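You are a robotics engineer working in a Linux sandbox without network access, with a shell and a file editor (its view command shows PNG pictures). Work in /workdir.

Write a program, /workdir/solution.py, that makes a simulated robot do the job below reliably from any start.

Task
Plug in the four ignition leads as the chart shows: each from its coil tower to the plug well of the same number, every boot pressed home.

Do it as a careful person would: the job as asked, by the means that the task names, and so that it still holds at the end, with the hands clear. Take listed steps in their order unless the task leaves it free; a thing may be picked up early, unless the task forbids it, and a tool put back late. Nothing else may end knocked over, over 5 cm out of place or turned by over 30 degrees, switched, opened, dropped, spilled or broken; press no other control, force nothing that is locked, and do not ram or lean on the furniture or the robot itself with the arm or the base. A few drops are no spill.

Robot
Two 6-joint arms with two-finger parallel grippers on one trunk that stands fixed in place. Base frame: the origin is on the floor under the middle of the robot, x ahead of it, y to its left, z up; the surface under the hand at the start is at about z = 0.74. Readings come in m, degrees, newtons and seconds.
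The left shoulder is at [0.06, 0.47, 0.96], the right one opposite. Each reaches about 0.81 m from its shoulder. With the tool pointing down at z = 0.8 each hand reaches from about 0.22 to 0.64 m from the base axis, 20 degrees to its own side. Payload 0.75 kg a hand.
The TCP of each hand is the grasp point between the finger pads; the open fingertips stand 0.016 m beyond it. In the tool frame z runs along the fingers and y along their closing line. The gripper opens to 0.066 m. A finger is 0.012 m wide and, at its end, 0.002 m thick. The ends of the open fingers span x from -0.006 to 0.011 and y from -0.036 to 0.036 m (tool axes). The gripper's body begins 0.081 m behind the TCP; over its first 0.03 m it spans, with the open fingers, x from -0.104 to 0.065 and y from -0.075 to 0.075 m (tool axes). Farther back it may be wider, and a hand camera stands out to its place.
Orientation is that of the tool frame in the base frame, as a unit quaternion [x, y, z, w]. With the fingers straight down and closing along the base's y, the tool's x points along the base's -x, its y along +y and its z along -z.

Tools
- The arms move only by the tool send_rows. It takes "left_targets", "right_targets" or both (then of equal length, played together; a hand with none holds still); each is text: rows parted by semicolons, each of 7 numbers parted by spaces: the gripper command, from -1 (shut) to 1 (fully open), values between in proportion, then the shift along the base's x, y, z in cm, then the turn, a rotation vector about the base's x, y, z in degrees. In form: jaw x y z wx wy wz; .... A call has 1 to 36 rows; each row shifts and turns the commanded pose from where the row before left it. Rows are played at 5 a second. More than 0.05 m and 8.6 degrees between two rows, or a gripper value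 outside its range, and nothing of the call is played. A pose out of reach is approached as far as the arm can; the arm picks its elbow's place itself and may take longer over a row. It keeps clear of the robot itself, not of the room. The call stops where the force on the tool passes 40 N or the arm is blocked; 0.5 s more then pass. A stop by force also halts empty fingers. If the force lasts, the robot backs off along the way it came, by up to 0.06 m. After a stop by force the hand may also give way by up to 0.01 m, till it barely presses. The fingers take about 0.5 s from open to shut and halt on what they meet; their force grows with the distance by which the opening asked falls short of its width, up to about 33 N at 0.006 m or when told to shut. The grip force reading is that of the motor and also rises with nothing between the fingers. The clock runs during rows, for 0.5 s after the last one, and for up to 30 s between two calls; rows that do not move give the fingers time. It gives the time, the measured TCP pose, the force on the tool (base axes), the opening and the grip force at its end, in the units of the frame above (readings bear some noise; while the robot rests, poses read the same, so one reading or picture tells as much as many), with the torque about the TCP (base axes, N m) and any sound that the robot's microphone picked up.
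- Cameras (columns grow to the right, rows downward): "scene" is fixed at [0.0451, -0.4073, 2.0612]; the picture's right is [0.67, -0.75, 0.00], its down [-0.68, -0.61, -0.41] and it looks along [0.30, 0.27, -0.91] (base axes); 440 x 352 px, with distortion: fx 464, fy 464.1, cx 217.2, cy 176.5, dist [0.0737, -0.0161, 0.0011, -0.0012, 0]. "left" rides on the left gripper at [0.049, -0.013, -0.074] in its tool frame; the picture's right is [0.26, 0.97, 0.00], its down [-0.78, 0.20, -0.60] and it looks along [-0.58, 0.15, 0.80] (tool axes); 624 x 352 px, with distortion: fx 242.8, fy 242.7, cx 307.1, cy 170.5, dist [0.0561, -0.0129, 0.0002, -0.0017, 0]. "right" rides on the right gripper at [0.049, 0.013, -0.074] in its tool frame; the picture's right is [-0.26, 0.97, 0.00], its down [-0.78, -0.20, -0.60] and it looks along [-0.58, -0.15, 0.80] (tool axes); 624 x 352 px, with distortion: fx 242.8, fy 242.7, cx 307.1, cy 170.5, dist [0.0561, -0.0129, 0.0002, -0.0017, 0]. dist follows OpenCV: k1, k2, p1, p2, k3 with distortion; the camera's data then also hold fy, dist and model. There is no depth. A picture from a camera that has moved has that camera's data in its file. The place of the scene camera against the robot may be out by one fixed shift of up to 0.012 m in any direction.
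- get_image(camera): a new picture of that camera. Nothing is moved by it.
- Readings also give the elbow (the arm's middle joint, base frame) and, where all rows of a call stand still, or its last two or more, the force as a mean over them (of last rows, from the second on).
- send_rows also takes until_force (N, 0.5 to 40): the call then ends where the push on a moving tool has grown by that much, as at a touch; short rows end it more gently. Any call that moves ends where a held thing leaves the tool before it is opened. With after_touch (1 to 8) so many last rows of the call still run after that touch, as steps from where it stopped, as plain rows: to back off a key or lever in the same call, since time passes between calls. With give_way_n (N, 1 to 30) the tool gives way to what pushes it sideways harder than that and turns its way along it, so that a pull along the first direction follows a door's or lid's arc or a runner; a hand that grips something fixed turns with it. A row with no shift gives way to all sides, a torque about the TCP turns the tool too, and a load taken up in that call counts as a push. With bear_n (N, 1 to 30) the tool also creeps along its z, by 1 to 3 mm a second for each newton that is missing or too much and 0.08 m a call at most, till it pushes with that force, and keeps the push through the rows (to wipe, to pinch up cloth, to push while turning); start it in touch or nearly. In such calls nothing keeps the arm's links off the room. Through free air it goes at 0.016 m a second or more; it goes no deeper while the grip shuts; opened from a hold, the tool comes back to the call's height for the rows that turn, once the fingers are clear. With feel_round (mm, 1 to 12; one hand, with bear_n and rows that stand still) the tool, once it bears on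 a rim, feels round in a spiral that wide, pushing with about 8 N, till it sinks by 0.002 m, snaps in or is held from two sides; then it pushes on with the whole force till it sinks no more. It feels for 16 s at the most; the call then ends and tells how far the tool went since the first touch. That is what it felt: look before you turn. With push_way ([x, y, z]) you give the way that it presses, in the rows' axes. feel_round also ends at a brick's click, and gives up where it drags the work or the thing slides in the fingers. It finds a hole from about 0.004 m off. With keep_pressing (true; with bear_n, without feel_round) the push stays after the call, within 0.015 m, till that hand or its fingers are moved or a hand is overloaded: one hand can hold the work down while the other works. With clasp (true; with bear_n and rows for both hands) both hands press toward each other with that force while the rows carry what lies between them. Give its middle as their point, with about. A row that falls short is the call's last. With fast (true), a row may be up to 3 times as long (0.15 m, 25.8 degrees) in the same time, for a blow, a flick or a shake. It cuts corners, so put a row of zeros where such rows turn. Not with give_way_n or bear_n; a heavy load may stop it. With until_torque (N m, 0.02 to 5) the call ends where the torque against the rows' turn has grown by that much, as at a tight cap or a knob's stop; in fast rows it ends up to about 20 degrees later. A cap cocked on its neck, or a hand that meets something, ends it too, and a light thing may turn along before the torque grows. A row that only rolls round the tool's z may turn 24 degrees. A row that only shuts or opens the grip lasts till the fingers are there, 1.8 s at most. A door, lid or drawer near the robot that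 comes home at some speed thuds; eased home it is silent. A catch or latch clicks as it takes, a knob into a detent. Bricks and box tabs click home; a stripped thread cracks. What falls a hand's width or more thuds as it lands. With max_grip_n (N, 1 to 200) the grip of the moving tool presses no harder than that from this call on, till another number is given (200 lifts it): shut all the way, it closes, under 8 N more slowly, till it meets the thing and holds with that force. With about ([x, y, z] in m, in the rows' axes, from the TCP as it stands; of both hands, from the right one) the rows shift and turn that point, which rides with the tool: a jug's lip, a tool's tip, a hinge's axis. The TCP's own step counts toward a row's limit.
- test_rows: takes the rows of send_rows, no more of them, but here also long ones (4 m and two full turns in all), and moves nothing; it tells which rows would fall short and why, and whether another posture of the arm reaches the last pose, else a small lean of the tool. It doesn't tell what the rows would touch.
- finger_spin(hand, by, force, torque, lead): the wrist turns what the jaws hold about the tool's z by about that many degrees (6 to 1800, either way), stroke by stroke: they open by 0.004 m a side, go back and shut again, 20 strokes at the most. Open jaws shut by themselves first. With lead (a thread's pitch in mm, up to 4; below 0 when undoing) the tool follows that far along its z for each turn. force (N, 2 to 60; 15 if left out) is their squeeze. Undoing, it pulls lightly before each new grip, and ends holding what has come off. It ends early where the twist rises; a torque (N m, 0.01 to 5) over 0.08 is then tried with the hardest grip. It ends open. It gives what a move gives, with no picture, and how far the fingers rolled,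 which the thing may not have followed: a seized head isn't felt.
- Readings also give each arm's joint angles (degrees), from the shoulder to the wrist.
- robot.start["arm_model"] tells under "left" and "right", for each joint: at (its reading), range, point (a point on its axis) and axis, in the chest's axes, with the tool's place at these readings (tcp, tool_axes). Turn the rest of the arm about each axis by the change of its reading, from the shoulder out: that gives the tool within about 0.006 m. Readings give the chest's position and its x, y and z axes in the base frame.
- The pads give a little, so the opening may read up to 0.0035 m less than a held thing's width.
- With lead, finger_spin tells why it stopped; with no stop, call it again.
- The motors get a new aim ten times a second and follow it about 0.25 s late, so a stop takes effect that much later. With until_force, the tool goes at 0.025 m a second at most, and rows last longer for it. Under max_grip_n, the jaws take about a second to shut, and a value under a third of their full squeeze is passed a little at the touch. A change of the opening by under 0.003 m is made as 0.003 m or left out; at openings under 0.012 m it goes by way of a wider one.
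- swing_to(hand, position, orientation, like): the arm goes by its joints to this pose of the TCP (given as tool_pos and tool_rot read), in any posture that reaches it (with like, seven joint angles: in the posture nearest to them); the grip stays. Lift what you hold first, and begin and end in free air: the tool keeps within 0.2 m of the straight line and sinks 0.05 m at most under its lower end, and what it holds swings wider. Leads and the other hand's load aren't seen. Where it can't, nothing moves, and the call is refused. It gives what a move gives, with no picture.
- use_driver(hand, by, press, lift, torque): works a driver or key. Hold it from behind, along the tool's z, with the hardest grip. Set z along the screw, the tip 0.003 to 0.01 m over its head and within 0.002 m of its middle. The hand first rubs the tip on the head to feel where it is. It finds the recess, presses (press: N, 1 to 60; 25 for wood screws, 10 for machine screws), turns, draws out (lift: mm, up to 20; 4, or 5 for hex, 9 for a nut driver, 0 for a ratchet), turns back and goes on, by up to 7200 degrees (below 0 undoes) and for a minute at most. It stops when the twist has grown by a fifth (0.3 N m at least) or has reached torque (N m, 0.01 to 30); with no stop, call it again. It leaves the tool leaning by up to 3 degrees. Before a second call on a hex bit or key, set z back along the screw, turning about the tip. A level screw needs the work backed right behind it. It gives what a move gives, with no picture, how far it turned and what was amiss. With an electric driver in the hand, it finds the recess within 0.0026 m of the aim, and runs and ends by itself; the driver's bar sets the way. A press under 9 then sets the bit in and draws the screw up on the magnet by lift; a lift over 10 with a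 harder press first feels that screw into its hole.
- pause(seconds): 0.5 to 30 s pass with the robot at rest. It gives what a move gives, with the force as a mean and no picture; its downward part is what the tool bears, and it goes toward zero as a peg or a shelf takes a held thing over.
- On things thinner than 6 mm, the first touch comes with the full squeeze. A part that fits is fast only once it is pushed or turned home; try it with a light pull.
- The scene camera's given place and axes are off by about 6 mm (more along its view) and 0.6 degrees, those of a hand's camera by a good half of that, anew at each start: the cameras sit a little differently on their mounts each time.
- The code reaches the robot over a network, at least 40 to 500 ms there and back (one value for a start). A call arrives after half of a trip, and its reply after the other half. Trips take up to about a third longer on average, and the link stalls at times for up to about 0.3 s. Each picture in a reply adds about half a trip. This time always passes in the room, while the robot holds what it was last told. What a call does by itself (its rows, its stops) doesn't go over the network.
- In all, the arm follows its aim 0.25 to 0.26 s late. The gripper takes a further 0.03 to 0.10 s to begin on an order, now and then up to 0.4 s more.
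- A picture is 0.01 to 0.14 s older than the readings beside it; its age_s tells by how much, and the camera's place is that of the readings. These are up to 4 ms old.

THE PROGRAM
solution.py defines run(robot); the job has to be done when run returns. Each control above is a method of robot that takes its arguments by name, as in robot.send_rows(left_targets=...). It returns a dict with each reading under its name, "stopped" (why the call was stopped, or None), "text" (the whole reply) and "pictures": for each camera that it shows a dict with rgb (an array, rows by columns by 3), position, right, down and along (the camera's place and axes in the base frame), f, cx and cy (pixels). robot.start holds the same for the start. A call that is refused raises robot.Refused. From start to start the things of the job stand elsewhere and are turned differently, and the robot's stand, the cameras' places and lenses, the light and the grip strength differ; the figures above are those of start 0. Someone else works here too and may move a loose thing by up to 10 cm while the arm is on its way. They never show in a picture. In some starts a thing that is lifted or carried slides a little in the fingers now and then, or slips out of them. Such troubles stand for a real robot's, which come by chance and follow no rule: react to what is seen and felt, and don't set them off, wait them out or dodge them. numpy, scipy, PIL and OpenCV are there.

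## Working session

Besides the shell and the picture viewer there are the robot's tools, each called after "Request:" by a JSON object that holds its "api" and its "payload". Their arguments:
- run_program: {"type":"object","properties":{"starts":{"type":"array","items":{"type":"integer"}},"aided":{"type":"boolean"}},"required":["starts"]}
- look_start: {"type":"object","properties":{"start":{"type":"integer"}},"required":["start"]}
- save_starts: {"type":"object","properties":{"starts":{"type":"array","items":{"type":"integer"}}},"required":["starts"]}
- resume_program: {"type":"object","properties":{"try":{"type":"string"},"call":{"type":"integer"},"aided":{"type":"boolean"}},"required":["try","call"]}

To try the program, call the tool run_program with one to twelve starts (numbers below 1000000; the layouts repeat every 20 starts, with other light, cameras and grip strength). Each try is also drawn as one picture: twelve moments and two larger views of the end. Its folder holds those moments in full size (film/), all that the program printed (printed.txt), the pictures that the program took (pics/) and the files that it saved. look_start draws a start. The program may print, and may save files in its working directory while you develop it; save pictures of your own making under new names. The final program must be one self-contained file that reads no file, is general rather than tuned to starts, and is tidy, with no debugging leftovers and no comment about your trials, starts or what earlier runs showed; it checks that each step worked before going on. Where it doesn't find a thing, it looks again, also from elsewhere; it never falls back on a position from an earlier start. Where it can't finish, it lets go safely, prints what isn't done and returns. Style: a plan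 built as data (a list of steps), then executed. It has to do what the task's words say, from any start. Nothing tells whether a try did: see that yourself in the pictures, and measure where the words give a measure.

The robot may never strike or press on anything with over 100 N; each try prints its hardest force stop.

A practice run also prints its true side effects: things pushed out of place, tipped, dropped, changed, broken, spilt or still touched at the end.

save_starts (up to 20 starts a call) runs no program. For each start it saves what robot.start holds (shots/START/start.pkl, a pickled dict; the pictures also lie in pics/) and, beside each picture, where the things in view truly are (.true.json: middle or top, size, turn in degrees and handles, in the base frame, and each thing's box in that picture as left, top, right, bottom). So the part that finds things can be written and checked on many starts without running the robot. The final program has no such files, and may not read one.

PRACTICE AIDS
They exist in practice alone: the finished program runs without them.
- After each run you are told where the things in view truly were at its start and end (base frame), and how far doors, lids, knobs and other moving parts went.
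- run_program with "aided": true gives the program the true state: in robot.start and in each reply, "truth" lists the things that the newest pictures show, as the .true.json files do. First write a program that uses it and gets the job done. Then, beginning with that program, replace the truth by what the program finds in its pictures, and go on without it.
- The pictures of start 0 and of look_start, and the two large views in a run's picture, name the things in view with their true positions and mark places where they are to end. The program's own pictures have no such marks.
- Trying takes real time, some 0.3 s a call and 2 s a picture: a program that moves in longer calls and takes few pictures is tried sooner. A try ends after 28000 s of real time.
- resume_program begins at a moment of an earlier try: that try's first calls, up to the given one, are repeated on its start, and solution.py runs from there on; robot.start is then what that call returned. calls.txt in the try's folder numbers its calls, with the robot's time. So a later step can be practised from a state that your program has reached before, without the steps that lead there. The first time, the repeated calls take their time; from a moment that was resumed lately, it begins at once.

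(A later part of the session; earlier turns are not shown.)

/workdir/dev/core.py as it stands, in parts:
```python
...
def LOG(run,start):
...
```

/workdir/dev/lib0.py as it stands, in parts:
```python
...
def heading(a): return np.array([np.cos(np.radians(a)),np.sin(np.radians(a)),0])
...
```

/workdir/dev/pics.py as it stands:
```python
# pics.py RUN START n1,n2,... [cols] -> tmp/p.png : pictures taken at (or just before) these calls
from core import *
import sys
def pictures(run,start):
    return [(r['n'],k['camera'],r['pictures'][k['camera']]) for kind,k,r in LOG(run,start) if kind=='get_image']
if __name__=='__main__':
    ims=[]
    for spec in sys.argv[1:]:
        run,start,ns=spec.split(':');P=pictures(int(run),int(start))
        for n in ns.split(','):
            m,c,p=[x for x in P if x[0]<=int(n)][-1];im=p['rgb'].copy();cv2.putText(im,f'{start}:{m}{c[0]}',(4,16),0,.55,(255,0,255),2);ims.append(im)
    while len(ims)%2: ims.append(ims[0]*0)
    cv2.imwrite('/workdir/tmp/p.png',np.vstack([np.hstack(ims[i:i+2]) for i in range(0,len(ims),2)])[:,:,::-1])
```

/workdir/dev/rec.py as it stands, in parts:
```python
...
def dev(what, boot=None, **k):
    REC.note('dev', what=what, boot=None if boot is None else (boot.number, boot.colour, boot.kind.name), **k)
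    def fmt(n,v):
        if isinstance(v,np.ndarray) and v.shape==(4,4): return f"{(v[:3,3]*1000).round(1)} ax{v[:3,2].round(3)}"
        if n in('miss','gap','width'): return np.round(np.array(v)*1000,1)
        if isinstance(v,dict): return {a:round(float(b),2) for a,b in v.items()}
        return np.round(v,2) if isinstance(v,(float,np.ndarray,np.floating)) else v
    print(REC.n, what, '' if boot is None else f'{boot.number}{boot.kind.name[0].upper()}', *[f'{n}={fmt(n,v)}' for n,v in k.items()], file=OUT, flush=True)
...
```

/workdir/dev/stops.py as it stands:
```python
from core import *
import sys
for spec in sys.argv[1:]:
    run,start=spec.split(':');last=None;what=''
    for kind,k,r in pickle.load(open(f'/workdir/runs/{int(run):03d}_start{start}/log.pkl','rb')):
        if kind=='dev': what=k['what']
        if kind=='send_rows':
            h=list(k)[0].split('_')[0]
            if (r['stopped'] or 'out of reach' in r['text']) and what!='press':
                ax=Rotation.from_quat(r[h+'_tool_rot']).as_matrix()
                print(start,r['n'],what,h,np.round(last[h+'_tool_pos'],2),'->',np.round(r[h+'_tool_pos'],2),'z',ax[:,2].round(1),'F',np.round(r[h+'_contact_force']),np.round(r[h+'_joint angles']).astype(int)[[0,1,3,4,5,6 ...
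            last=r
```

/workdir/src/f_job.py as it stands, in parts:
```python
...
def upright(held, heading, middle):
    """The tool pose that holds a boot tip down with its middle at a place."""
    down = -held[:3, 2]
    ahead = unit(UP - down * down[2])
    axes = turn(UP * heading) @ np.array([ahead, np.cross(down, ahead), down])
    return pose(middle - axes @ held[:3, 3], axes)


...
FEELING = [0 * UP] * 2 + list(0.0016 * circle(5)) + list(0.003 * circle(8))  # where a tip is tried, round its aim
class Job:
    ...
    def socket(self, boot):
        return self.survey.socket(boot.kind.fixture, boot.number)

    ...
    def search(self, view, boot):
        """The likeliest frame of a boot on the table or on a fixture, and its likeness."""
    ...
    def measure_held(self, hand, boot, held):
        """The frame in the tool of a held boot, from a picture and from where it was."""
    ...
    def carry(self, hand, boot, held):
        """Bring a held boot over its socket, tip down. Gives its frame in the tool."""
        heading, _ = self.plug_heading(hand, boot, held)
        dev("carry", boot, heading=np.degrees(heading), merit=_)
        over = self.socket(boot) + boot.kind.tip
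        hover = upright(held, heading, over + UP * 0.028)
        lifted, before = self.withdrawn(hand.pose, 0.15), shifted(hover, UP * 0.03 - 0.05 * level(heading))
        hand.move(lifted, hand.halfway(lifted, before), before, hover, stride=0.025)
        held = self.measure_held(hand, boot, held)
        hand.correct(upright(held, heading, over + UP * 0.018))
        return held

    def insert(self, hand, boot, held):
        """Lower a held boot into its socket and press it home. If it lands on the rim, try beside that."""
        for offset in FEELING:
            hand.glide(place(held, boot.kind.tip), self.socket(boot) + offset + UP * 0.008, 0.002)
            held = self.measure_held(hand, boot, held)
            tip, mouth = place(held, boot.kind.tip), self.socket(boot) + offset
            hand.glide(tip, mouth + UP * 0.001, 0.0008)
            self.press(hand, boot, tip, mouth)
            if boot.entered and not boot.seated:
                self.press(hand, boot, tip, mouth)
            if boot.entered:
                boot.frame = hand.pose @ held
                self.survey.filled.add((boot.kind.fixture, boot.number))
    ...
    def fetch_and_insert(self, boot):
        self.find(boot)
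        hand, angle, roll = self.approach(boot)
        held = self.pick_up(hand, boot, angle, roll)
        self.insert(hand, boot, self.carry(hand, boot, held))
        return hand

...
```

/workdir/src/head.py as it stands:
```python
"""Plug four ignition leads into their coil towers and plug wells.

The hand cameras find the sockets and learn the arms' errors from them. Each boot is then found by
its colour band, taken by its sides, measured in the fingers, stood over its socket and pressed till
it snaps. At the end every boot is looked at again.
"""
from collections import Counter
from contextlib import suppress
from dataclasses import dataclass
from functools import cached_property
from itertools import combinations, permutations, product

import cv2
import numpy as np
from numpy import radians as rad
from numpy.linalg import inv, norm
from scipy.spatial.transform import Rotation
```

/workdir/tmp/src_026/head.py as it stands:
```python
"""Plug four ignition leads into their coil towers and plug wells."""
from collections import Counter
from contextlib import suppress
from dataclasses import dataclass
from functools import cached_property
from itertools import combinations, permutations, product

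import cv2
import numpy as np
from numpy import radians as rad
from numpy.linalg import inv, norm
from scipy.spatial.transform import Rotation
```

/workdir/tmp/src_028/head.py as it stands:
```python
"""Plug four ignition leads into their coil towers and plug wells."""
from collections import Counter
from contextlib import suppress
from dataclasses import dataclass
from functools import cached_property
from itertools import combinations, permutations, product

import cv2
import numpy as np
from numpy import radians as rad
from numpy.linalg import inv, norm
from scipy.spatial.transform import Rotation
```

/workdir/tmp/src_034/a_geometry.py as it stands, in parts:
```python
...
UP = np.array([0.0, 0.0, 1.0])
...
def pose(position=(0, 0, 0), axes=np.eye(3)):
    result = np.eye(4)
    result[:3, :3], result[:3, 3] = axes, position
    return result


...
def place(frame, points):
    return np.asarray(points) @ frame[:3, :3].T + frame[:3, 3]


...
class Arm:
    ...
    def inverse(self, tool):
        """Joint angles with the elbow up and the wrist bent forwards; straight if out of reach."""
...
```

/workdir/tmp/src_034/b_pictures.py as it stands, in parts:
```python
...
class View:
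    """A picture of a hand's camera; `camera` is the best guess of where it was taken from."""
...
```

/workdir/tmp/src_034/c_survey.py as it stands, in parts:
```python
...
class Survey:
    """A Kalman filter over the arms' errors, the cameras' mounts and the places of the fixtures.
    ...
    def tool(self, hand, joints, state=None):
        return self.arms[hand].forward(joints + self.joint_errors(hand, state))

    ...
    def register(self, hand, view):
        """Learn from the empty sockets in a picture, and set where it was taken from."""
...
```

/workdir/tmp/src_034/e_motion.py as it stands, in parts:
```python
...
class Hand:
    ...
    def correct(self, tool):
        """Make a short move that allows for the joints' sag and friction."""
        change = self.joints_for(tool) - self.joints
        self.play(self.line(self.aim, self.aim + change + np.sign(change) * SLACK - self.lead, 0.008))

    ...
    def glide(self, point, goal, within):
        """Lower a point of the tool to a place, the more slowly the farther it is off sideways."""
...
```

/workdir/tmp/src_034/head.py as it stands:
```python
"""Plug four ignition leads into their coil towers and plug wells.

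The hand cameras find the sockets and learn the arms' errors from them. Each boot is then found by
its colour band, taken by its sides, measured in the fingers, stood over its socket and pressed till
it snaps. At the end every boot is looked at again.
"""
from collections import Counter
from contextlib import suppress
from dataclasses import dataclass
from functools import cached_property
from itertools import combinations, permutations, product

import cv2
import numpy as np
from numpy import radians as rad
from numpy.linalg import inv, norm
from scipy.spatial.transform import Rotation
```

```bash
cd /workdir && python dev/brief.py 36 -a | cut -c1-260; for s in 249 363; do python dev/stops.py 36:$s | cut -c1-250; done
```

```text
== 036_start249 checks {(1,3):1} 1L:0.4 2L:-0.4 3L:-0.6 4L:0.5 1S:-0.7 2S:-0.8(q0.59 s0.84) 3S:-0.3(q0.59 s1.00) 4S:-0.9(q0.54 s1.00)
 41 1L f0.8 q0.92 L52r-15(m-0.3) q0.86 q0.90 w14 miss[ 1  0 -3] hd-10 P16(38mm 15N!) g-0.4
 88 1S f0.6 q0.88 R76 q0.91 q0.91 w14 hd5(m0.2) P11(19mm 19N!) g-1.4
131 3L f0.9 q0.92 L52 q0.91 q0.92 w14 hd-10 P13(39mm 16N!) g-0.9
176 3S f0.9 q0.88/dip24 R52 q0.90/dip23 q0.91/dip24 w14 hd55 P13(14mm 36N) SHOVE! g-0.9
220 4L f1.0 q0.91 L52 q0.90 q0.90 w13 hd-20 P13(39mm 14N!) g-0.4
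263 4S f0.9 q0.92/dip35 R52r30 q0.90/dip36 q0.92/dip36 w13 hd50 P12(17mm 20N!) g-1.2
304 2L f1.0 q0.91 L52 q0.89 q0.90 w14 hd-10 P14(39mm 17N!) g-1.1
349 2S f0.7 q0.91 R52 q0.91 q0.91 w14 hd50 P12(18mm 25N!) g-1.7(q0.67)
== 036_start363 checks {} 1L:30.9 1L:0.1 2L:-0.4 3L:0.9 4L:-0.4 1S:-0.9 2S:-0.6(q0.65 s1.00) 3S:-0.8(q0.64 s1.00) 4S:-0.5(q0.55 s0.99)
 41 1L f0.9 q0.94 L60 q0.92 q0.92 w13 hd0 P5(2mm 18N) P5(2mm 20N) P5(-1mm 17N) P11(8mm 35N) SHOVE P9(11mm 36N) SHOVE g29.6 NOT
137 1L P10(40mm 32N!) g-1.3
153 1S f0.4 q0.79 R76 q0.81 q0.82 w13 miss[ -3  -1 -14] H[ 4  0 22] **@167 the short boot 1 (red) is not held as it should be** PUTDOWN NOT
173 1S f0.4 q0.92 R68r15(m0.1) q0.90 q0.93 w13 hd10 P8(18mm 17N!) g-1.2
211 3L f0.9 q0.94 L52 q0.93 q0.93 w13 hd-10 P13(38mm 20N!) g0.1
254 3S f0.8 q0.94/dip33 R52r-15 q0.92/dip32 q0.92/dip33 w13 hd55 P12(18mm 24N!) g-0.9
299 4L f0.9 q0.95 L52 q0.92 q0.92 w13 hd-15 P14(39mm 13N!) g-1.1
343 4S f0.9 q0.90/dip37/rest4.0 R52 q0.87/dip37/rest3.0 q0.85/dip37/rest4.3 w13 H[7 0 5] hd50 H[7 0 5] H[7 0 5] P12(18mm 26N!) g-0.9
386 2L f0.9 q0.93 L52 q0.91 q0.92 w13 hd-10 P13(39mm 21N!) g-0.8
433 2S f0.4 q0.92 R52 q0.92 q0.92 w13 hd45 P11(18mm 29N!) g-1.5
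== 036_start37669 checks {} 1L:0.2 2L:0.5 3L:-0.8 4L:-0.3 1S:-1.0 2S:-0.7(q0.57 s0.96) 3S:-0.2(q0.59 s0.99) 4S:-1.7(q0.59 s1.00)
 41 1L f0.9 q0.93 L52r-15(m-0.0) q0.90 q0.90 w13 miss[ 0  0 -3] hd-10 P19(38mm 24N!) g-1.0
 91 1S f0.5 q0.91 R76 q0.91 q0.91 w13 hd0 P11(17mm 20N!) g-0.9
134 3L f1.0 q0.93 L52 q0.93 q0.93 w13 hd-10 P17(39mm 25N!) g-0.9
182 3S f0.9 q0.89/dip29 R52 q0.88/dip28/rest-2.1 q0.89/dip29 w13 hd55 P12(17mm 23N!) g-1.1
226 4L f0.9 q0.92 L52 q0.92 q0.91 w13 hd-20 P14(40mm 22N!) g-1.2
271 4S f1.0 q0.92/dip36 R52r-30 q0.88/dip36 q0.89/dip36 w13 hd50 P15(19mm 30N!) g-1.5
315 2L f1.0 q0.93 L52 q0.90 q0.91 w13 hd-10 P14(38mm 16N!) g0.2
360 2S f0.5 q0.91 R52 q0.89 q0.90 w13 hd50 P11(18mm 21N!) g-1.5(q0.66)
== 036_start530009 checks {(1,3):1} 1L:-0.5 2L:-0.8 3L:-0.6 4L:0.3 1S:-0.7 2S:-0.6(q0.63 s1.00) 3S:0.1(q0.63 s1.00) 4S:-0.7(q0.57 s0.98)
 41 1L f0.8 q0.89 L52r-15(m-0.4) q0.85 q0.89 w14 miss[ 1  0 -3] hd-10 P19(39mm 25N!) g-1.5
 90 1S f0.6 q0.91 R76 q0.91 q0.92 w14 hd0 P10(18mm 20N!) g-1.5
131 3L f1.0 q0.92 L52 q0.90 q0.91 w14 hd-10 P13(39mm 16N!) g-0.9
176 3S f0.7 q0.87/dip25 R52 q0.90/dip24 q0.91/dip24 w14 hd55 P11(18mm 25N!) g-0.8
217 4L f1.0 q0.89 L52 q0.88 q0.90 w14 hd-20 P14(38mm 17N!) g-0.7
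262 4S f0.9 q0.94/dip36 R52r30 q0.92/dip36 q0.94/dip36 w14 hd45 P7(18mm 15N!) g-1.5
302 2L f0.9 q0.88 L52 q0.87 q0.88 w14 hd-10 P5(-2mm 16N) P23(38mm 31N!) g-0.9
370 2S f0.6 q0.91 R52 q0.92/rest1.6 q0.93 w14 hd50 P5(3mm 19N) P11(19mm 30N!) g-1.7
```

```bash
cd /workdir && grep -E " 1L | sight" runs/036_start363/dev.txt | cut -c1-170 | head -90; cd dev && python pics.py 36:363:57,60,66,80,110,137 
```

```text
5 sight  rings=1
7 sight  rings=1
9 sight  rings=2
11 sight  rings=4
16 sight  rings=5
18 sight  rings=3
20 sight  rings=3
41 find 1L score=0.86 spot=[0.4  0.37 0.74] frame=[395.6 375.1 752.2] ax[-0.105  0.995  0.   ]
43 measure 1L score=0.95 quality=0.94 frame=[396.2 375.5 751.9] ax[-0.043  0.999 -0.005] rest=0.12
43 grasp 1L hand=left angle=60.0 roll=0.0 merit=0.89
45 measure 1L score=0.96 quality=0.92 frame=[397.3 376.2 752.5] ax[-0.043  0.999 -0.003] rest=0.75
47 measure 1L score=0.98 quality=0.92 frame=[397.1 376.3 752.4] ax[-0.043  0.999 -0.002] rest=0.81
55 gripped 1L miss=[-0.3  0.2 -0.4] width=13.4 force=[-0.4  1.4  4.5]
57 held 1L quality=0.99 held=[1.7 0.  7.8] ax[0.868 0.005 0.497] rings=0
57 carry 1L heading=0.0 merit=0.98
59 held 1L quality=0.96 held=[1.5 0.1 8.1] ax[0.869 0.012 0.495] rings=0
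64 held 1L quality=0.96 held=[ 2.1 -0.1  7.4] ax[0.875 0.009 0.485] rings=0
66 press 1L miss=[ 0.1  0.  -1.3] force=[-4.7  4.3  2. ] snapped=False
67 press 1L miss=[-0.3  0.2 -0.6] force=[-8.6  4.8  6. ] snapped=False
68 press 1L miss=[-0.4  0.1 -0.2] force=[-4.9  3.  11.5] snapped=False
69 press 1L miss=[-0.2 -0.2  1.2] force=[-4.6  2.4 13.6] snapped=False
70 press 1L miss=[-0.8 -0.2  1.6] force=[-5.5  0.7 18.3] snapped=False
75 held 1L quality=0.96 held=[ 2.1 -0.1  7.1] ax[0.891 0.009 0.453] rings=0
77 press 1L miss=[ 0.6  0.5 -1.2] force=[-4.5  3.3  2.6] snapped=False
78 press 1L miss=[ 0.1  0.6 -0.4] force=[-9.4  5.9  7.2] snapped=False
79 press 1L miss=[-0.6 -0.1  0.2] force=[-5.3  3.3  9.6] snapped=False
80 press 1L miss=[-0.6 -0.2  1.2] force=[-5.3  2.6 14. ] snapped=False
81 press 1L miss=[ 0.1 -0.5  2.2] force=[-5.6  3.8 19.7] snapped=False
86 held 1L quality=0.95 held=[ 2.5 -0.2  6.4] ax[0.912 0.006 0.409] rings=0
88 press 1L miss=[-0.2 -0.  -1.8] force=[-3.1  2.6  4.3] snapped=False
89 press 1L miss=[-1.4  0.5 -1.4] force=[-5.9  5.   7.9] snapped=False
90 press 1L miss=[-1.7  0.7 -1.3] force=[-2.8  1.  11.4] snapped=False
91 press 1L miss=[-2.   0.9 -1.1] force=[-0.8  1.5 15. ] snapped=False
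92 press 1L miss=[-2.3  0.6 -1.2] force=[ 0.  -1.1 16.9] snapped=False
98 held 1L quality=0.94 held=[ 1.6 -0.   7.4] ax[0.907 0.007 0.421] rings=0
102 press 1L miss=[ 0.5  0.2 -0.4] force=[-5.3  3.   3.3] snapped=False
103 press 1L miss=[-0.   0.2 -0.2] force=[-9.6  6.7  7.3] snapped=False
104 press 1L miss=[0.1 0.5 0.3] force=[-5.7  2.4  9.6] snapped=False
105 press 1L miss=[1.7 0.2 6. ] force=[ 3.7 -2.5  4.6] snapped=False
106 press 1L miss=[0.2 0.1 6.6] force=[-13.    5.4  17. ] snapped=False
107 press 1L miss=[-0.3  0.2  7. ] force=[-10.6   4.6  21. ] snapped=False
108 press 1L miss=[-0.3  0.3  7. ] force=[-5.2  3.1 22.7] snapped=False
109 press 1L miss=[-0.2  0.2  7.2] force=[-3.1  1.7 25.4] snapped=False
110 press 1L miss=[-0.   0.4  7.3] force=[-2.8 -0.2 28. ] snapped=False
111 press 1L miss=[-0.1  0.5  7.5] force=[-5.4  3.  32. ] snapped=False
112 press 1L miss=[0.1 0.4 7.8] force=[-3.9  1.4 35.2] snapped=False
113 shove 1L miss=[1.6 0.3 9.3] force=[-4.6  2.5  2. ] snapped=False
114 press 1L miss=[1.7 0.2 8.9] force=[-4.4  5.3 -0.1] snapped=False
115 press 1L miss=[0.5 0.2 9.3] force=[-17.2   8.8  13. ] snapped=False
116 press 1L miss=[0.2 0.4 9.5] force=[-11.4   5.8  17. ] snapped=False
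117 press 1L miss=[0.3 0.4 9.6] force=[-8.   3.5 20.3] snapped=False
118 press 1L miss=[0.4 0.4 9.8] force=[-4.2  2.9 23.3] snapped=False
119 press 1L miss=[ 0.6  0.3 10.1] force=[-4.2  0.4 26.6] snapped=False
120 press 1L miss=[ 0.8  0.1 10.4] force=[-3.3  3.1 32. ] snapped=False
121 press 1L miss=[ 1.  -0.  10.6] force=[-3.3  0.  32.8] snapped=False
122 press 1L miss=[ 2.5 -0.  11.5] force=[-1.3  2.3 36. ] snapped=False
123 shove 1L miss=[ 4.1 -0.2 12.7] force=[-4.5  3.9  3.9] snapped=False
127 gap 1L score=0.8399999737739563 quality=0.87 gap=29.6
127 done 1L seated=False
129 gap 1L score=0.6000000238418579 quality=0.89 gap=30.9
137 held 1L quality=0.96 held=[ 2.8 -0.3  7.5] ax[0.84  0.044 0.54 ] rings=0
137 press 1L miss=[ 2.6 -0.6  8.3] force=[ 1.  -0.6  2.2] snapped=False
138 press 1L miss=[ 1.2 -1.3  9. ] force=[-15.8   9.2  13.3] snapped=False
139 press 1L miss=[ 0.3 -1.5  9.7] force=[-12.    7.4  17.9] snapped=False
140 press 1L miss=[ 0.3 -2.  10.1] force=[-10.7   6.1  20.1] snapped=False
141 press 1L miss=[ 0.9 -2.1 10.8] force=[-6.   5.6 25.2] snapped=False
142 press 1L miss=[ 1.3 -2.  11.5] force=[-3.9  1.7 26.6] snapped=False
143 press 1L miss=[ 2.1 -2.4 12.4] force=[-3.2  1.3 28.2] snapped=False
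144 press 1L miss=[ 7.4 -3.2 24.6] force=[ 6.4 -2.6 21.6] snapped=False
145 press 1L miss=[ 7.1 -3.3 35.5] force=[ 5. -1. 23.] snapped=False
146 press 1L miss=[ 5.5 -2.7 40.3] force=[-10.2   3.3  31.9] snapped=True
150 gap 1L score=1.0 quality=0.92 gap=-1.3
150 done 1L seated=True
474 gap 1L score=0.9700000286102295 quality=0.8 gap=0.1
```

View /workdir/tmp/p.png

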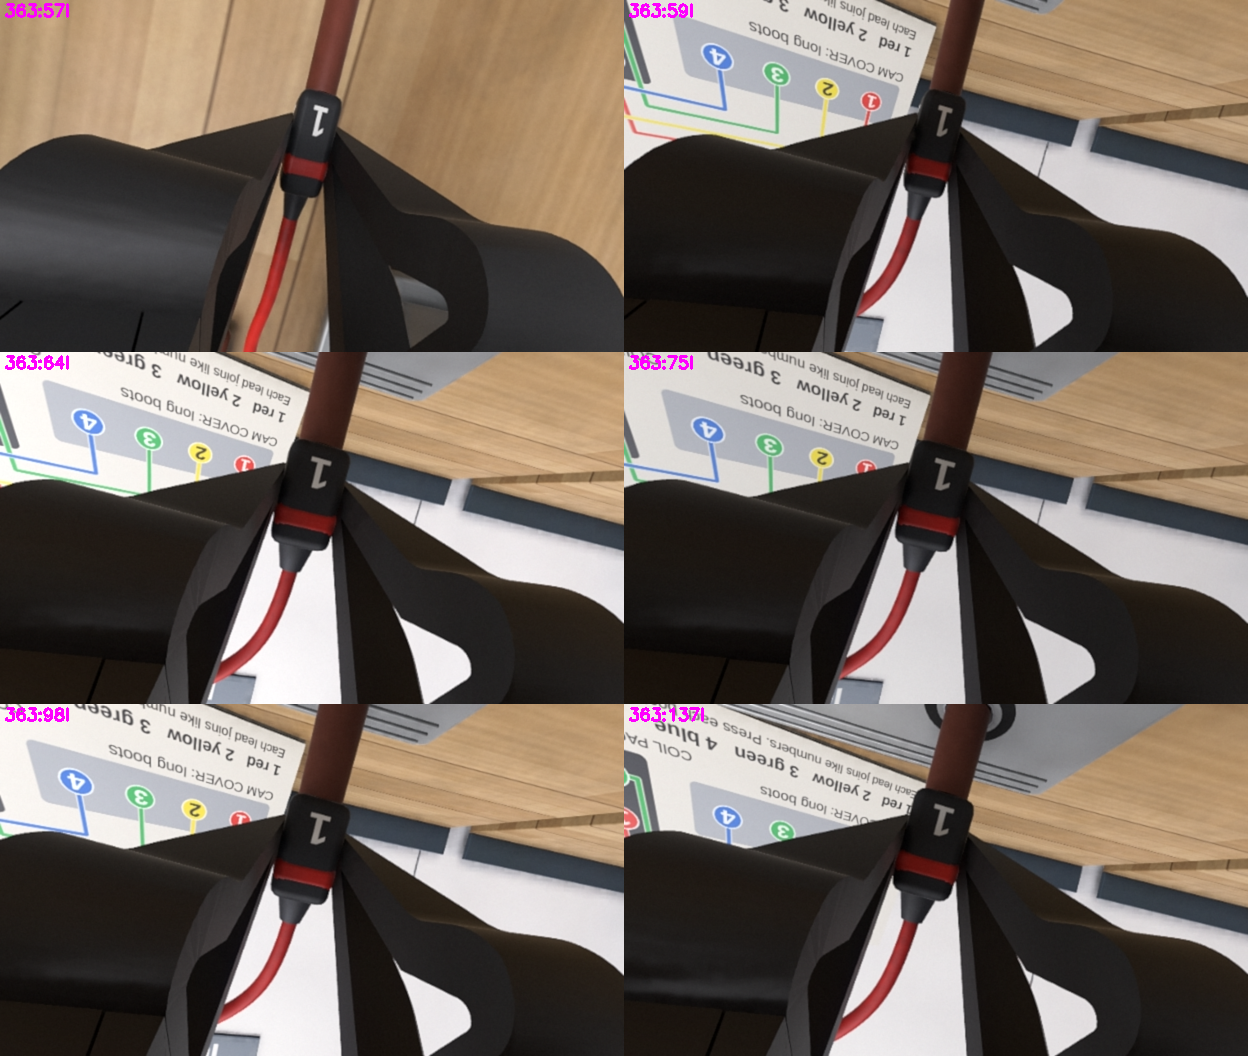

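```bash
cd /workdir && cat dev/rec.py | head -60; cat > dev/tilts.py <<'EOF'
import re,glob,sys,numpy as np
rows=[]
for f in sorted(glob.glob('/workdir/runs/0[23]*_start*/dev.txt')):
    run=int(f.split('/')[3][:3])
    if run<21 or run in (24,25): continue
    L=[l.split(None,3) for l in open(f)]
    i=0
    while i<len(L):
        if len(L[i])>2 and L[i][1]=='carry':
            b=L[i][2];axes=[];tries=0;shoves=0;snap=False;last=None;j=i+1;depth=0
            while j<len(L) and L[j][1] in('held','press','shove'):
                t=L[j][3]
                if L[j][1]=='held':
                    a=np.array([float(x) for x in re.search(r'ax\[([^\]]*)\]',t).group(1).split()]);axes.append(a)
                elif L[j][1]=='press':
                    tries+= last=='held';snap|='snapped=True' in t
                    depth=float(re.search(r'miss=\[([^\]]*)\]',t).group(1).split()[2])
                else: shoves+=1;snap|='snapped=True' in t
                last=L[j][1];j+=1
            if len(axes)>1:
                tilt=np.degrees(np.arccos(np.clip(axes[0]@axes[-1]/np.linalg.norm(axes[0])/np.linalg.norm(axes[-1]),-1,1)))
                rows.append((f.split('/')[3],L[i][0],b,tries,round(tilt,1),shoves,snap,depth))
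            i=j
        else:i+=1
print(len(rows))
for kind in 'LS':
    R=[r for r in rows if r[2][1]==kind]
    print(kind,len(R),'tries',np.bincount([r[3] for r in R]))
    for lo,hi in((0,1),(1,2),(2,3),(3,5),(5,90)):
        S=[r for r in R if lo<=r[4]<hi]
        print(' tilt',lo,hi,len(S),'multi',sum(r[3]>1 for r in S),'shoved',sum(r[5]>0 for r in S),'nosnap',sum(not r[6] for r in S))
for r in rows:
    if not r[6] or r[4]>3: print(r)
EOF
python dev/tilts.py
```

```text
# ---- dev recorder
import pickle, traceback, time
np.set_printoptions(precision=4, suppress=True, linewidth=220)
class Rec:
    def __init__(s, robot):
        s.r, s.start, s.Refused, s.n = robot, robot.start, robot.Refused, 0
        s.log = [('start', {}, s.slim(robot.start))]; s.truth = robot.start.get('truth')
    def slim(s, r):
        d = dict(r); d['pictures'] = {c: {k: v for k, v in p.items() if k != 'rgb'} for c, p in (r.get('pictures') or {}).items()}
        return d
    def note(s, kind, **k): s.log.append((kind, k, None))
    def __getattr__(s, name):
        def f(**k):
            r = getattr(s.r, name)(**k); s.n += 1; d = s.slim(r); d['n'] = s.n; s.log.append((name, k, d))
            if r.get('truth'): s.truth = r['truth']
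            return r
        return f
_play = Hand.play
def play(self, aims, *a, **k):
    try: return _play(self, aims, *a, **k)
    finally: self.robot.note('aim', hand=self.name, aim=self.aim.copy(), joints=self.joints, wrench=np.r_[self.reading('contact_force'), self.reading('ft_torque')])
Hand.play = play
OUT=open('dev.txt','w')
def dev(what, boot=None, **k):
    REC.note('dev', what=what, boot=None if boot is None else (boot.number, boot.colour, boot.kind.name), **k)
    def fmt(n,v):
        if isinstance(v,np.ndarray) and v.shape==(4,4): return f"{(v[:3,3]*1000).round(1)} ax{v[:3,2].round(3)}"
        if n in('miss','gap','width'): return np.round(np.array(v)*1000,1)
        if isinstance(v,dict): return {a:round(float(b),2) for a,b in v.items()}
        return np.round(v,2) if isinstance(v,(float,np.ndarray,np.floating)) else v
    print(REC.n, what, '' if boot is None else f'{boot.number}{boot.kind.name[0].upper()}', *[f'{n}={fmt(n,v)}' for n,v in k.items()], file=OUT, flush=True)
_run = run
def run(robot):
    global REC
    REC = Rec(robot)
    try: _run(REC)
    except Exception: print(traceback.format_exc()[-600:]); print(traceback.format_exc(),file=OUT,flush=True)
    finally: pickle.dump(REC.log, open('log.pkl', 'wb'))
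486
L 240 tries [  0 233   4   1   1   1]
 tilt 0 1 224 multi 3 shoved 4 nosnap 2
 tilt 1 2 10 multi 0 shoved 1 nosnap 1
 tilt 2 3 1 multi 1 shoved 0 nosnap 0
 tilt 3 5 5 multi 3 shoved 1 nosnap 1
 tilt 5 90 0 multi 0 shoved 0 nosnap 0
S 246 tries [  0 211  23   1   4   6   0   0   0   0   0   0   0   0   0   1]
 tilt 0 1 229 multi 22 shoved 10 nosnap 2
 tilt 1 2 12 multi 9 shoved 3 nosnap 3
 tilt 2 3 3 multi 3 shoved 0 nosnap 0
 tilt 3 5 2 multi 1 shoved 0 nosnap 0
 tilt 5 90 0 multi 0 shoved 0 nosnap 0
('023_start5404', '369', '2S', 1, np.float64(3.9), 0, True, 18.3)
('026_start111', '109', '1S', 3, np.float64(1.0), 2, False, 6.9)
('026_start111', '390', '2L', 1, np.float64(0.6), 2, False, 37.7)
('026_start231', '108', '3S', 1, np.float64(0.5), 2, False, 14.8)
('026_start231', '387', '4L', 1, np.float64(0.5), 2, False, 31.5)
('026_start237', '105', '1S', 4, np.float64(3.1), 0, True, 17.7)
('028_start7010', '57', '3L', 1, np.float64(1.1), 1, False, 26.4)
('028_start7013', '371', '2L', 1, np.float64(3.2), 0, True, 39.8)
('028_start7016', '338', '2L', 1, np.float64(4.7), 0, True, 41.1)
('035_start530009', '104', '1S', 15, np.float64(0.5), 0, False, -0.8)
('035_start530009', '379', '1S', 5, np.float64(1.6), 2, False, 10.9)
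('035_start750017', '103', '1S', 1, np.float64(1.4), 0, False, 2.9)
('035_start970005', '59', '1L', 2, np.float64(3.7), 0, True, 39.1)
('036_start363', '57', '1L', 4, np.float64(4.8), 2, False, 11.5)
('036_start530009', '319', '2L', 2, np.float64(3.1), 0, True, 38.0)
```

```bash
cd /workdir/dev && cat > tilt2.py <<'EOF'
from core import *
import sys
def case(run,start):
    log=LOG(run,start);sv=Survey(log[0][2]);last=log[0][2];out=[];held=None;fresh=False
    for kind,k,r in log:
        if kind=='get_image':
            h=k['camera'];v=View(r['pictures'][h],last[h+'_gripper_width']);sv.register(h,v)
        elif kind=='send_rows': last=r
        elif kind=='dev' and k['what']=='held':
            held=k['held'];fresh=True;t0=np.degrees(norm((v.tool@held)[:2,2]))
        elif kind=='dev' and k['what']=='press' and fresh:
            fresh=False
            j=sv.arms[h].inverse(pose(last[h+'_tool_pos'],Rotation.from_quat(last[h+'_tool_rot']).as_matrix()))
            t1=np.degrees(norm((sv.tool(h,j)@held)[:2,2]))
            out.append(f"{k['boot'][0]}{k['boot'][2][0].upper()}:{t0:.1f}/{t1:.1f}")
    print(run,start,' '.join(out),flush=True)
for d in sorted(glob.glob('/workdir/runs/03[56]_start*'))[int(sys.argv[1])::2]:
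    b=os.path.basename(d);case(int(b[:3]),int(b.split('start')[1]))
EOF
(timeout 550 python tilt2.py 0 > ../tmp/t0.txt &) ; timeout 550 python tilt2.py 1 > ../tmp/t1.txt; sleep 5; cat ../tmp/t0.txt ../tmp/t1.txt
```

```text
35 180010 3L:0.4/0.3 3S:0.3/0.4 1L:0.3/0.7 1S:0.5/0.7 4L:0.4/0.2 4S:0.2/0.1 2L:0.4/0.3 2S:0.1/0.3
35 305007 1L:0.2/0.2 1S:0.5/0.9 3L:0.5/0.5 3S:0.5/0.2 4L:0.0/0.2 4S:0.2/0.3 2L:2.2/1.9 2S:0.5/0.6
35 415012 1L:0.1/0.3 1S:0.5/0.9 3L:1.5/1.3 3S:0.6/0.4 4L:0.4/0.5 4S:0.7/0.5 2L:0.4/0.4 2S:0.4/0.3
35 525019 1L:0.1/0.2 1S:0.2/0.2 3L:0.4/0.6 3L:0.5/1.0 3L:0.5/0.9 3L:0.9/0.7 3L:1.3/1.2 3S:1.1/1.1 4L:0.5/0.3 4S:1.0/1.1 2L:0.4/0.2 2S:0.5/0.8 2S:1.3/0.9
35 640013 1L:0.6/0.7 1S:0.3/0.9 3L:0.3/0.3 3S:0.4/0.5 3S:0.7/0.8 3S:1.1/0.7 3S:1.3/1.1 3S:2.2/2.5 4L:0.5/0.4 4S:0.2/0.6 4S:0.5/0.2 4S:0.8/0.9 4S:1.0/1.0 2L:0.5/0.3 2S:0.2/0.4
35 860011 3S:0.2/0.3 1S:0.4/0.5 3L:0.2/0.1 1L:0.5/0.3 4L:0.4/0.4 4S:0.3/0.5 2L:0.4/0.5 2S:0.3/0.3
36 249 1L:1.0/0.8 1S:0.3/0.3 3L:0.8/0.8 3S:0.8/0.9 4L:0.1/0.2 4S:0.7/0.7 2L:0.6/0.3 2S:0.3/0.5
36 37669 1L:0.3/0.6 1S:0.4/0.5 3L:0.1/0.0 3S:0.6/0.4 4L:0.2/0.3 4S:0.1/0.1 2L:0.4/0.3 2S:0.9/0.9
35 290001 1L:0.3/0.3 1S:0.4/0.3 3L:0.4/0.4 3S:0.5/0.4 4L:0.5/0.3 4S:0.2/0.4 2L:0.6/0.9 2S:0.5/0.6
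35 310003 1L:0.3/0.4 1S:0.5/0.9 3L:0.3/0.5 3S:0.3/0.5 4L:0.2/0.3 4S:0.6/0.5 2L:0.3/0.3 2S:0.7/0.7
35 420023 1L:0.8/0.6 1S:0.9/0.7 3L:0.3/0.4 3S:1.3/1.6 4L:0.7/0.4 4S:0.3/0.5 2L:0.3/0.4 2S:0.4/0.3
35 530009 1L:0.3/0.2 1S:0.1/1.5 1S:0.9/0.3 1S:0.9/0.7 1S:1.0/1.6 1S:2.0/1.1 1S:2.3/2.4 1S:3.2/2.7 1S:3.1/2.7 1S:3.5/3.4 1S:4.1/4.3 1S:5.6/5.5 1S:5.7/6.1 1S:6.7/6.5 1S:7.2/6.9 1S:7.5/7.6 1S:0.4/0.5 1S:0.9/0.6 1S:1.2/1.0 1S:2.5/2.1 1S:2.1/2.5 1S:2.0/2.0 3L:0.6/0.5 3S:0.4/0.4 4L:0.2/0.3 4S:0.2/0.3 2L:0.3/0.5 2S:0.3/0.1
35 750017 1L:0.4/0.4 1S:1.0/1.0 1S:0.6/0.7 3L:0.6/0.4 3S:0.3/0.4 4L:0.3/0.5 4S:1.0/0.9 2L:0.5/0.3 2S:0.3/0.3
35 970005 1L:0.1/1.2 1L:3.7/3.5 1S:0.7/1.0 3L:0.3/0.2 3S:0.5/0.7 4L:0.6/0.6 4S:0.2/0.5 2L:0.2/0.1 2S:0.3/0.4
36 363 1L:0.6/0.8 1L:3.5/3.3 1L:6.4/5.9 1L:5.8/6.2 1L:4.2/4.2 1S:0.8/0.8 3L:0.5/0.4 3S:0.5/0.3 4L:0.6/0.6 4S:0.3/0.3 2L:0.2/0.6 2S:0.5/0.4
36 530009 1L:0.4/0.5 1S:0.6/0.7 3L:0.3/0.2 3S:0.6/0.8 4L:0.6/0.5 4S:0.7/0.8 2L:0.5/0.2 2L:3.2/3.0 2S:0.3/0.6 2S:0.6/1.0
```

```bash
cd /workdir && cp -r src tmp/src_036 && python - <<'EOF'
p='src/f_job.py';s=open(p).read()
a='''        held = self.measure_held(hand, boot, held)
        hand.correct(upright(held, heading, over + UP * 0.018))
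        return held

    def insert(self, hand, boot, held):
        """Lower a held boot into its socket and press it home. If it lands on the rim, try beside that."""
        for offset in FEELING:
            hand.glide(place(held, boot.kind.tip), self.socket(boot) + offset + UP * 0.008, 0.002)
            held = self.measure_held(hand, boot, held)
            tip, mouth = place(held, boot.kind.tip), self.socket(boot) + offset
            hand.glide(tip, mouth + UP * 0.001, 0.0008)
'''
b='''        held = self.measure_held(hand, boot, held)
        hand.correct(upright(held, heading, over + UP * 0.018))
        return held, heading

    def insert(self, hand, boot, held, heading):
        """Lower a held boot into its socket and press it home. If it lands on the rim, try beside that."""
        for offset in FEELING:
            hand.glide(place(held, boot.kind.tip), self.socket(boot) + offset + UP * 0.008, 0.002)
            held = self.measure_held(hand, boot, held)
            tip, mouth = place(held, boot.kind.tip), self.socket(boot) + offset
            if norm((hand.pose @ held)[:2, 2]) > rad(2):  # it has turned in the fingers
                dev("upright", boot, tilt=np.degrees(norm((hand.pose @ held)[:2, 2])))
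                hand.correct(upright(held, heading, mouth + boot.kind.tip + UP * 0.014))
                hand.glide(tip, mouth + UP * 0.008, 0.002)
            hand.glide(tip, mouth + UP * 0.001, 0.0008)
'''
assert a in s; s=s.replace(a,b)
a='''        """Bring a held boot over its socket, tip down. Gives its frame in the tool."""'''
b='''        """Bring a held boot over its socket, tip down. Gives its frame in the tool and the tool's heading."""'''
assert a in s; s=s.replace(a,b)
a='self.insert(hand, boot, self.carry(hand, boot, held))'
b='self.insert(hand, boot, *self.carry(hand, boot, held))'
assert a in s; s=s.replace(a,b)
open(p,'w').write(s)
EOF
./build.sh dev/rec.py; grep -n "carry\|insert" dev/*.py | grep -v resume_extra | cut -c1-160 | head; sed -n 1,60p dev/brief.py | cut -c1-200
```

```text
1441 solution.py
dev/brief.py:30:        elif w=='carry': cur+=f" hd{a['heading']:.0f}"+(f"(m{a['merit']:.1f})" if a['merit']<.6 else '')
dev/drop.py:3:_carry = Job.carry
dev/drop.py:5:def carry(self, hand, boot, held):
dev/drop.py:12:    if part is None: return _carry(self, hand, boot, held)
dev/drop.py:23:Job.carry = carry
dev/swing.py:7:        if k=='dev' and a['what']=='carry': want=a['boot']
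dev/tilts.py:9:        if len(L[i])>2 and L[i][1]=='carry':
import sys,re,glob,pickle,numpy as np
def brief(dd,full):
    log=pickle.load(open(dd+'/log.pkl','rb'));n=0;out=[];cur='';pr=[];key=None;bad=False;rows=[];checks=[]
    def flush():
        nonlocal pr,cur
        if pr:
            m=max(p[1] for p in pr);cur+=f" P{len(pr)}({pr[-1][0]:.0f}mm {m:.0f}N{'!' if pr[-1][2] else ''})";pr=[]
    for k,a,r in log:
        if r and 'n' in r: n=r['n']
        if k!='dev': continue
        w=a['what'];b=a['boot'] and f"{a['boot'][0]}{a['boot'][2][0].upper()}"
        if w=='press': pr.append((a['miss'][2]*1000,a['force'][2],a['snapped']));continue
        flush()
        if w=='gap' and not cur: checks.append(f"{b}:{a['gap']*1000:.1f}"+('' if a['quality']>.7 and a['score']>.5 else f"(q{a['quality']:.2f} s{a['score']:.2f})"));continue
        if w in('calibrated','scan'): continue
        if w=='straddle':
            if a['miss'][2]<-.005: cur+=f" BLOCK{a['miss'][2]*1000:.0f}"
            continue
        if w=='order':
            checks.append(a['crossed'].replace(' ',''));continue
        if w=='sight':
            if not a['rings']: checks.append('NOSIGHT')
            continue
        if not cur: cur=f'{n:3d} {b}'
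        if w=='find': cur+=f" f{a['score']:.1f}"
        elif w=='grasp': cur+=f" {a['hand'][0].upper()}{a['angle']:.0f}"+(f"r{a['roll']:.0f}" if abs(a['roll'])>1 else '')+(f"(m{a['merit']:.1f})" if a['merit']<.6 else '')
        elif w=='measure': cur+=f" q{a['quality']:.2f}"+(f"/dip{-np.degrees(np.arcsin(a['frame'][2,2])):.0f}" if abs(a['frame'][2,2])>.15 else '')+(f"/rest{a['rest']:.1f}" if abs(a['rest'])>1.5 else '
        elif w=='gripped': cur+=f" w{a['width']*1000:.0f}"+(f" miss{(a['miss']*1000).round().astype(int)}" if abs(a['miss']).max()>.0025 else '')
        elif w=='held': cur+=(f" h{a['quality']:.2f}" if a['quality']<.75 else '')+(f" H{(a['held'][:3,3]*1000).round().astype(int)}" if abs(a['held'][:3,3]-[.0025,0,.0075]).max()>.004 else '')
        elif w=='carry': cur+=f" hd{a['heading']:.0f}"+(f"(m{a['merit']:.1f})" if a['merit']<.6 else '')
        elif w=='shove': cur+=f" SHOVE{'!' if a['snapped'] else ''}"
        elif w=='gap': cur+=f" g{a['gap']*1000:.1f}"+('' if a['quality']>.7 else f"(q{a['quality']:.2f})")
        elif w=='TROUBLE': cur+=f" **@{n} {a['why'][:70]}**"
        elif w=='done': rows.append(cur+('' if a['seated'] else ' NOT'));cur=''
        else: cur+=' '+w.upper()
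    rows.append(cur)
    print('==',dd.split('/')[-1],'checks',' '.join(checks))
    for r in rows:
        if r and (full or re.search(r'\*\*|NOT|SHOVE|P.*P| h0| H\[|3\dN|f0\.[01]|\(m|miss|q0\.[0-5]|[A-Z]{4}',r)): print(r)
    t=open(dd+'/dev.txt').read()
    if 'Traceback' in t: print(t[-500:])
full='-a' in sys.argv
for d in [a for a in sys.argv[1:] if a[0]!='-']:
    d,_,only=d.partition(':')
    for dd in sorted(glob.glob(f'/workdir/runs/{int(d):03d}_start{only or "*"}'),key=lambda s:int(s.split('start')[-1])): brief(dd,full)
```

Request:
{"api": "run_program", "payload": {"starts": [363,970005,640013,525019]}}

```text
start 363: the program ran to its end; ended at 663 s after 434 calls; force stops 0; side effects: none; picture: runs/037_start363/film.png
truly, at the start (base frame, m): red ignition lead middle [0.415, 0.048, 0.744]; red long boot middle [0.403, 0.389, 0.75], turned -89.0 degrees; red short boot middle [0.425, -0.281, 0.75], turned 93.0 degrees; yellow ignition lead middle [0.277, -0.088, 0.744]; yellow long boot middle [0.266, 0.233, 0.75], turned -87.0 degrees; yellow short boot middle [0.306, -0.396, 0.75], turned 126.0 degrees; green ignition lead middle [0.38, -0.041, 0.745]; green long boot middle [0.379, 0.2, 0.75], turned -91.0 degrees; green short boot middle [0.381, -0.27, 0.75], turned -100.0 degrees; blue ignition lead middle [0.31, -0.014, 0.745]; blue long boot middle [0.314, 0.212, 0.75], turned -93.0 degrees; blue short boot middle [0.301, -0.229, 0.75], turned 78.0 degrees
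truly, at the end (base frame, m): red ignition lead middle [0.543, 0.026, 0.956]; red long boot middle [0.515, 0.235, 0.805], turned 0.0 degrees; red short boot middle [0.539, -0.175, 0.821], turned 104.0 degrees; yellow ignition lead middle [0.514, -0.05, 0.952]; yellow long boot middle [0.515, 0.147, 0.805], turned -10.0 degrees; yellow short boot middle [0.491, -0.233, 0.821], turned 139.0 degrees; green ignition lead middle [0.517, -0.062, 0.93]; green long boot middle [0.515, 0.059, 0.805], turned -9.0 degrees; green short boot middle [0.491, -0.175, 0.821], turned 144.0 degrees; blue ignition lead middle [0.526, -0.133, 0.926]; blue long boot middle [0.515, -0.029, 0.805], turned -15.0 degrees; blue short boot middle [0.539, -0.233, 0.821], turned 140.0 degrees
Trouble: the short boot 1 (red) is not held as it should be.

start 970005: the program ran to its end; ended at 628 s after 437 calls; force stops 0; side effects: none; picture: runs/037_start970005/film.png
truly, at the start (base frame, m): red ignition lead middle [0.327, 0.076, 0.744]; red long boot middle [0.319, 0.417, 0.75], turned -90.0 degrees; red short boot middle [0.334, -0.253, 0.75], turned 88.0 degrees; yellow ignition lead middle [0.268, 0.08, 0.744]; yellow long boot middle [0.278, 0.401, 0.75], turned -88.0 degrees; yellow short boot middle [0.259, -0.229, 0.75], turned -138.0 degrees; green ignition lead middle [0.394, -0.028, 0.745]; green long boot middle [0.395, 0.212, 0.751], turned -86.0 degrees; green short boot middle [0.396, -0.257, 0.75], turned -69.0 degrees; blue ignition lead middle [0.396, 0.103, 0.745]; blue long boot middle [0.372, 0.327, 0.75], turned -175.0 degrees; blue short boot middle [0.415, -0.11, 0.75], turned 88.0 degrees
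truly, at the end (base frame, m): red ignition lead middle [0.54, 0.073, 0.958]; red long boot middle [0.515, 0.285, 0.805], turned 0.0 degrees; red short boot middle [0.539, -0.124, 0.821], turned 150.0 degrees; yellow ignition lead middle [0.518, 0.0, 0.951]; yellow long boot middle [0.515, 0.197, 0.805], turned -10.0 degrees; yellow short boot middle [0.491, -0.183, 0.821], turned 145.0 degrees; green ignition lead middle [0.518, -0.012, 0.929]; green long boot middle [0.515, 0.109, 0.805], turned -10.0 degrees; green short boot middle [0.491, -0.125, 0.821], turned 150.0 degrees; blue ignition lead middle [0.525, -0.079, 0.927]; blue long boot middle [0.515, 0.021, 0.805], turned -9.0 degrees; blue short boot middle [0.539, -0.183, 0.821], turned -125.0 degrees

start 640013: the program ran to its end; ended at 614 s after 544 calls; force stops 0; side effects: none; picture: runs/037_start640013/film.png
truly, at the start (base frame, m): red ignition lead middle [0.39, -0.026, 0.744]; red long boot middle [0.419, 0.314, 0.75], turned -96.0 degrees; red short boot middle [0.361, -0.354, 0.75], turned -4.0 degrees; yellow ignition lead middle [0.309, 0.013, 0.744]; yellow long boot middle [0.321, 0.334, 0.75], turned -88.0 degrees; yellow short boot middle [0.298, -0.296, 0.75], turned -139.0 degrees; green ignition lead middle [0.437, -0.095, 0.745]; green long boot middle [0.425, 0.146, 0.75], turned -88.0 degrees; green short boot middle [0.448, -0.324, 0.75], turned -97.0 degrees; blue ignition lead middle [0.361, -0.027, 0.745]; blue long boot middle [0.365, 0.199, 0.75], turned -94.0 degrees; blue short boot middle [0.356, -0.241, 0.75], turned 153.0 degrees
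truly, at the end (base frame, m): red ignition lead middle [0.591, -0.029, 0.957]; red long boot middle [0.565, 0.185, 0.805], turned -4.0 degrees; red short boot middle [0.589, -0.225, 0.821], turned 134.0 degrees; yellow ignition lead middle [0.57, -0.101, 0.951]; yellow long boot middle [0.565, 0.097, 0.805], turned -10.0 degrees; yellow short boot middle [0.541, -0.283, 0.821], turned 134.0 degrees; green ignition lead middle [0.568, -0.113, 0.93]; green long boot middle [0.565, 0.009, 0.805], turned -14.0 degrees; green short boot middle [0.541, -0.225, 0.821], turned 142.0 degrees; blue ignition lead middle [0.576, -0.179, 0.928]; blue long boot middle [0.565, -0.079, 0.805], turned -34.0 degrees; blue short boot middle [0.589, -0.283, 0.821], turned -135.0 degrees

start 525019: the program ran to its end; ended at 524 s after 430 calls; force stops 1, the hardest at 42 N; side effects: none; picture: runs/037_start525019/film.png
truly, at the start (base frame, m): red ignition lead middle [0.373, -0.151, 0.744]; red long boot middle [0.385, 0.188, 0.75], turned -102.0 degrees; red short boot middle [0.375, -0.48, 0.75], turned 89.0 degrees; yellow ignition lead middle [0.274, -0.103, 0.744]; yellow long boot middle [0.283, 0.218, 0.75], turned -88.0 degrees; yellow short boot middle [0.265, -0.412, 0.75], turned -138.0 degrees; green ignition lead middle [0.402, -0.156, 0.745]; green long boot middle [0.407, 0.084, 0.75], turned -90.0 degrees; green short boot middle [0.412, -0.386, 0.75], turned 85.0 degrees; blue ignition lead middle [0.322, -0.064, 0.745]; blue long boot middle [0.321, 0.162, 0.75], turned -93.0 degrees; blue short boot middle [0.323, -0.279, 0.75], turned 84.0 degrees
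truly, at the end (base frame, m): red ignition lead middle [0.544, -0.128, 0.957]; red long boot middle [0.515, 0.085, 0.805], turned -10.0 degrees; red short boot middle [0.539, -0.325, 0.822], turned 135.0 degrees; yellow ignition lead middle [0.516, -0.199, 0.951]; yellow long boot middle [0.515, -0.003, 0.805], turned -10.0 degrees; yellow short boot middle [0.491, -0.383, 0.821], turned 135.0 degrees; green ignition lead middle [0.52, -0.213, 0.929]; green long boot middle [0.515, -0.091, 0.805], turned -12.0 degrees; green short boot middle [0.491, -0.325, 0.821], turned 134.0 degrees; blue ignition lead middle [0.529, -0.281, 0.927]; blue long boot middle [0.515, -0.179, 0.805], turned -11.0 degrees; blue short boot middle [0.539, -0.383, 0.821], turned 135.0 degrees
```

```bash
cd /workdir && python dev/brief.py 37 | cut -c1-260; grep -h upright runs/037_*/dev.txt; python dev/stops.py 37:525019 | cut -c1-250
```

```text
== 037_start363 checks {} 1L:-0.0 2L:-0.5 3L:-0.3 4L:-0.3 1S:-0.3 2S:-0.6(q0.65 s1.00) 3S:-0.2(q0.62 s1.00) 4S:-0.9(q0.58 s1.00)
 84 1S f0.4 q0.88 R76 q0.77 q0.81 w13 miss[ -2  -1 -13] H[ 2  0 22] **@98 the short boot 1 (red) is not held as it should be** PUTDOWN NOT
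104 1S f0.4 q0.91 R68r15(m0.0) q0.90 q0.91 w13 hd15 P10(18mm 16N!) g-1.0
370 2S f0.0 f0.4 q0.91 R52 q0.91 q0.92 w13 hd50 P14(18mm 26N!) g-1.9
== 037_start525019 checks {} 1L:-1.1 2L:-1.2 3L:-0.3 4L:0.4 1S:1.2 2S:-0.5(q0.47 s0.97) 3S:-0.9(q0.49 s0.85) 4S:-0.0
 92 1S f0.1 f0.1 q0.89 R52 q0.91 q0.93 w13 hd45 P6(1mm 16N) P8(16mm 20N!) g0.1
147 3L f0.9 q0.89 R68(m0.4) q0.92/rest-1.7 q0.91/rest-2.2 w13 hd-10 P14(40mm 13N!) g-0.9
193 3S f0.7 q0.89/dip35 R60r-15 q0.93/dip36 q0.93/dip36 w13 hd45 P15(14mm 36N) SHOVE! g-1.0
286 4S f0.0 f0.6 q0.90/dip34 R52r-15 q0.89/dip35 q0.91/dip35 w13 hd45 P9(17mm 19N!) g-0.6
369 2S f0.6 q0.89 R52 q0.89 q0.88 w13 hd45 P14(17mm 33N!) g-1.5(q0.68)
== 037_start640013 checks {(4,1):1} 1L:-0.3 2L:-0.4 3L:-1.1 4L:-1.0 1S:-0.6 2S:-0.1(q0.66 s1.00) 3S:-0.5(q0.60 s0.99) 4S:0.3
 87 1S f0.6 q0.90 R52 q0.93 q0.92 w13 hd45 P5(3mm 17N) P8(1mm 15N) P4(4mm 16N) P5(3mm 19N) P6(1mm 16N) UPRIGHT P9(18mm 14N!) g-1.2
296 4L f0.8 q0.95 L60(m0.3) q0.93 q0.92 w13 hd-35(m0.4) P13(40mm 20N!) g-0.6
346 4S f0.9 q0.94/dip36 R52r30 q0.93/dip36 q0.95/dip36 w13 hd45 P5(3mm 18N) P4(3mm 15N) UPRIGHT P7(1mm 16N) P5(1mm 15N) P11(17mm 19N!) g-0.7
482 2S f0.3 q0.50/rest21.3 R52 q0.91 q0.88 R46 q0.92 q0.89 w13 hd45 P12(18mm 26N!) g-1.0(q0.66)
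== 037_start970005 checks {(3,4):8} 1L:0.7 2L:0.2 3L:-0.1 4L:0.3 1S:-0.3 2S:-1.3(q0.63 s1.00) 3S:-0.9(q0.62 s1.00) 4S:-0.7
 43 1L f0.9 q0.94 L52 q0.92 q0.93 w13 hd0 P14(40mm 36N!) g-0.4
128 3L f1.0 q0.79 L68 q0.70 q0.79 w13 miss[ 0  0 -3] hd-10 P12(40mm 22N!) g-0.7
273 4S f0.7 q0.86/dip51 R52r30 q0.93/dip50 q0.91/dip50 w13 hd55 P5(3mm 18N) UPRIGHT P8(18mm 17N!) g-1.1
375 2S f0.7 q0.89 R52 q0.90 q0.89 w13 hd55 P12(15mm 35N) SHOVE! g-1.6
185 upright 1S tilt=3.09
391 upright 4S tilt=2.35
306 upright 4S tilt=2.83
```

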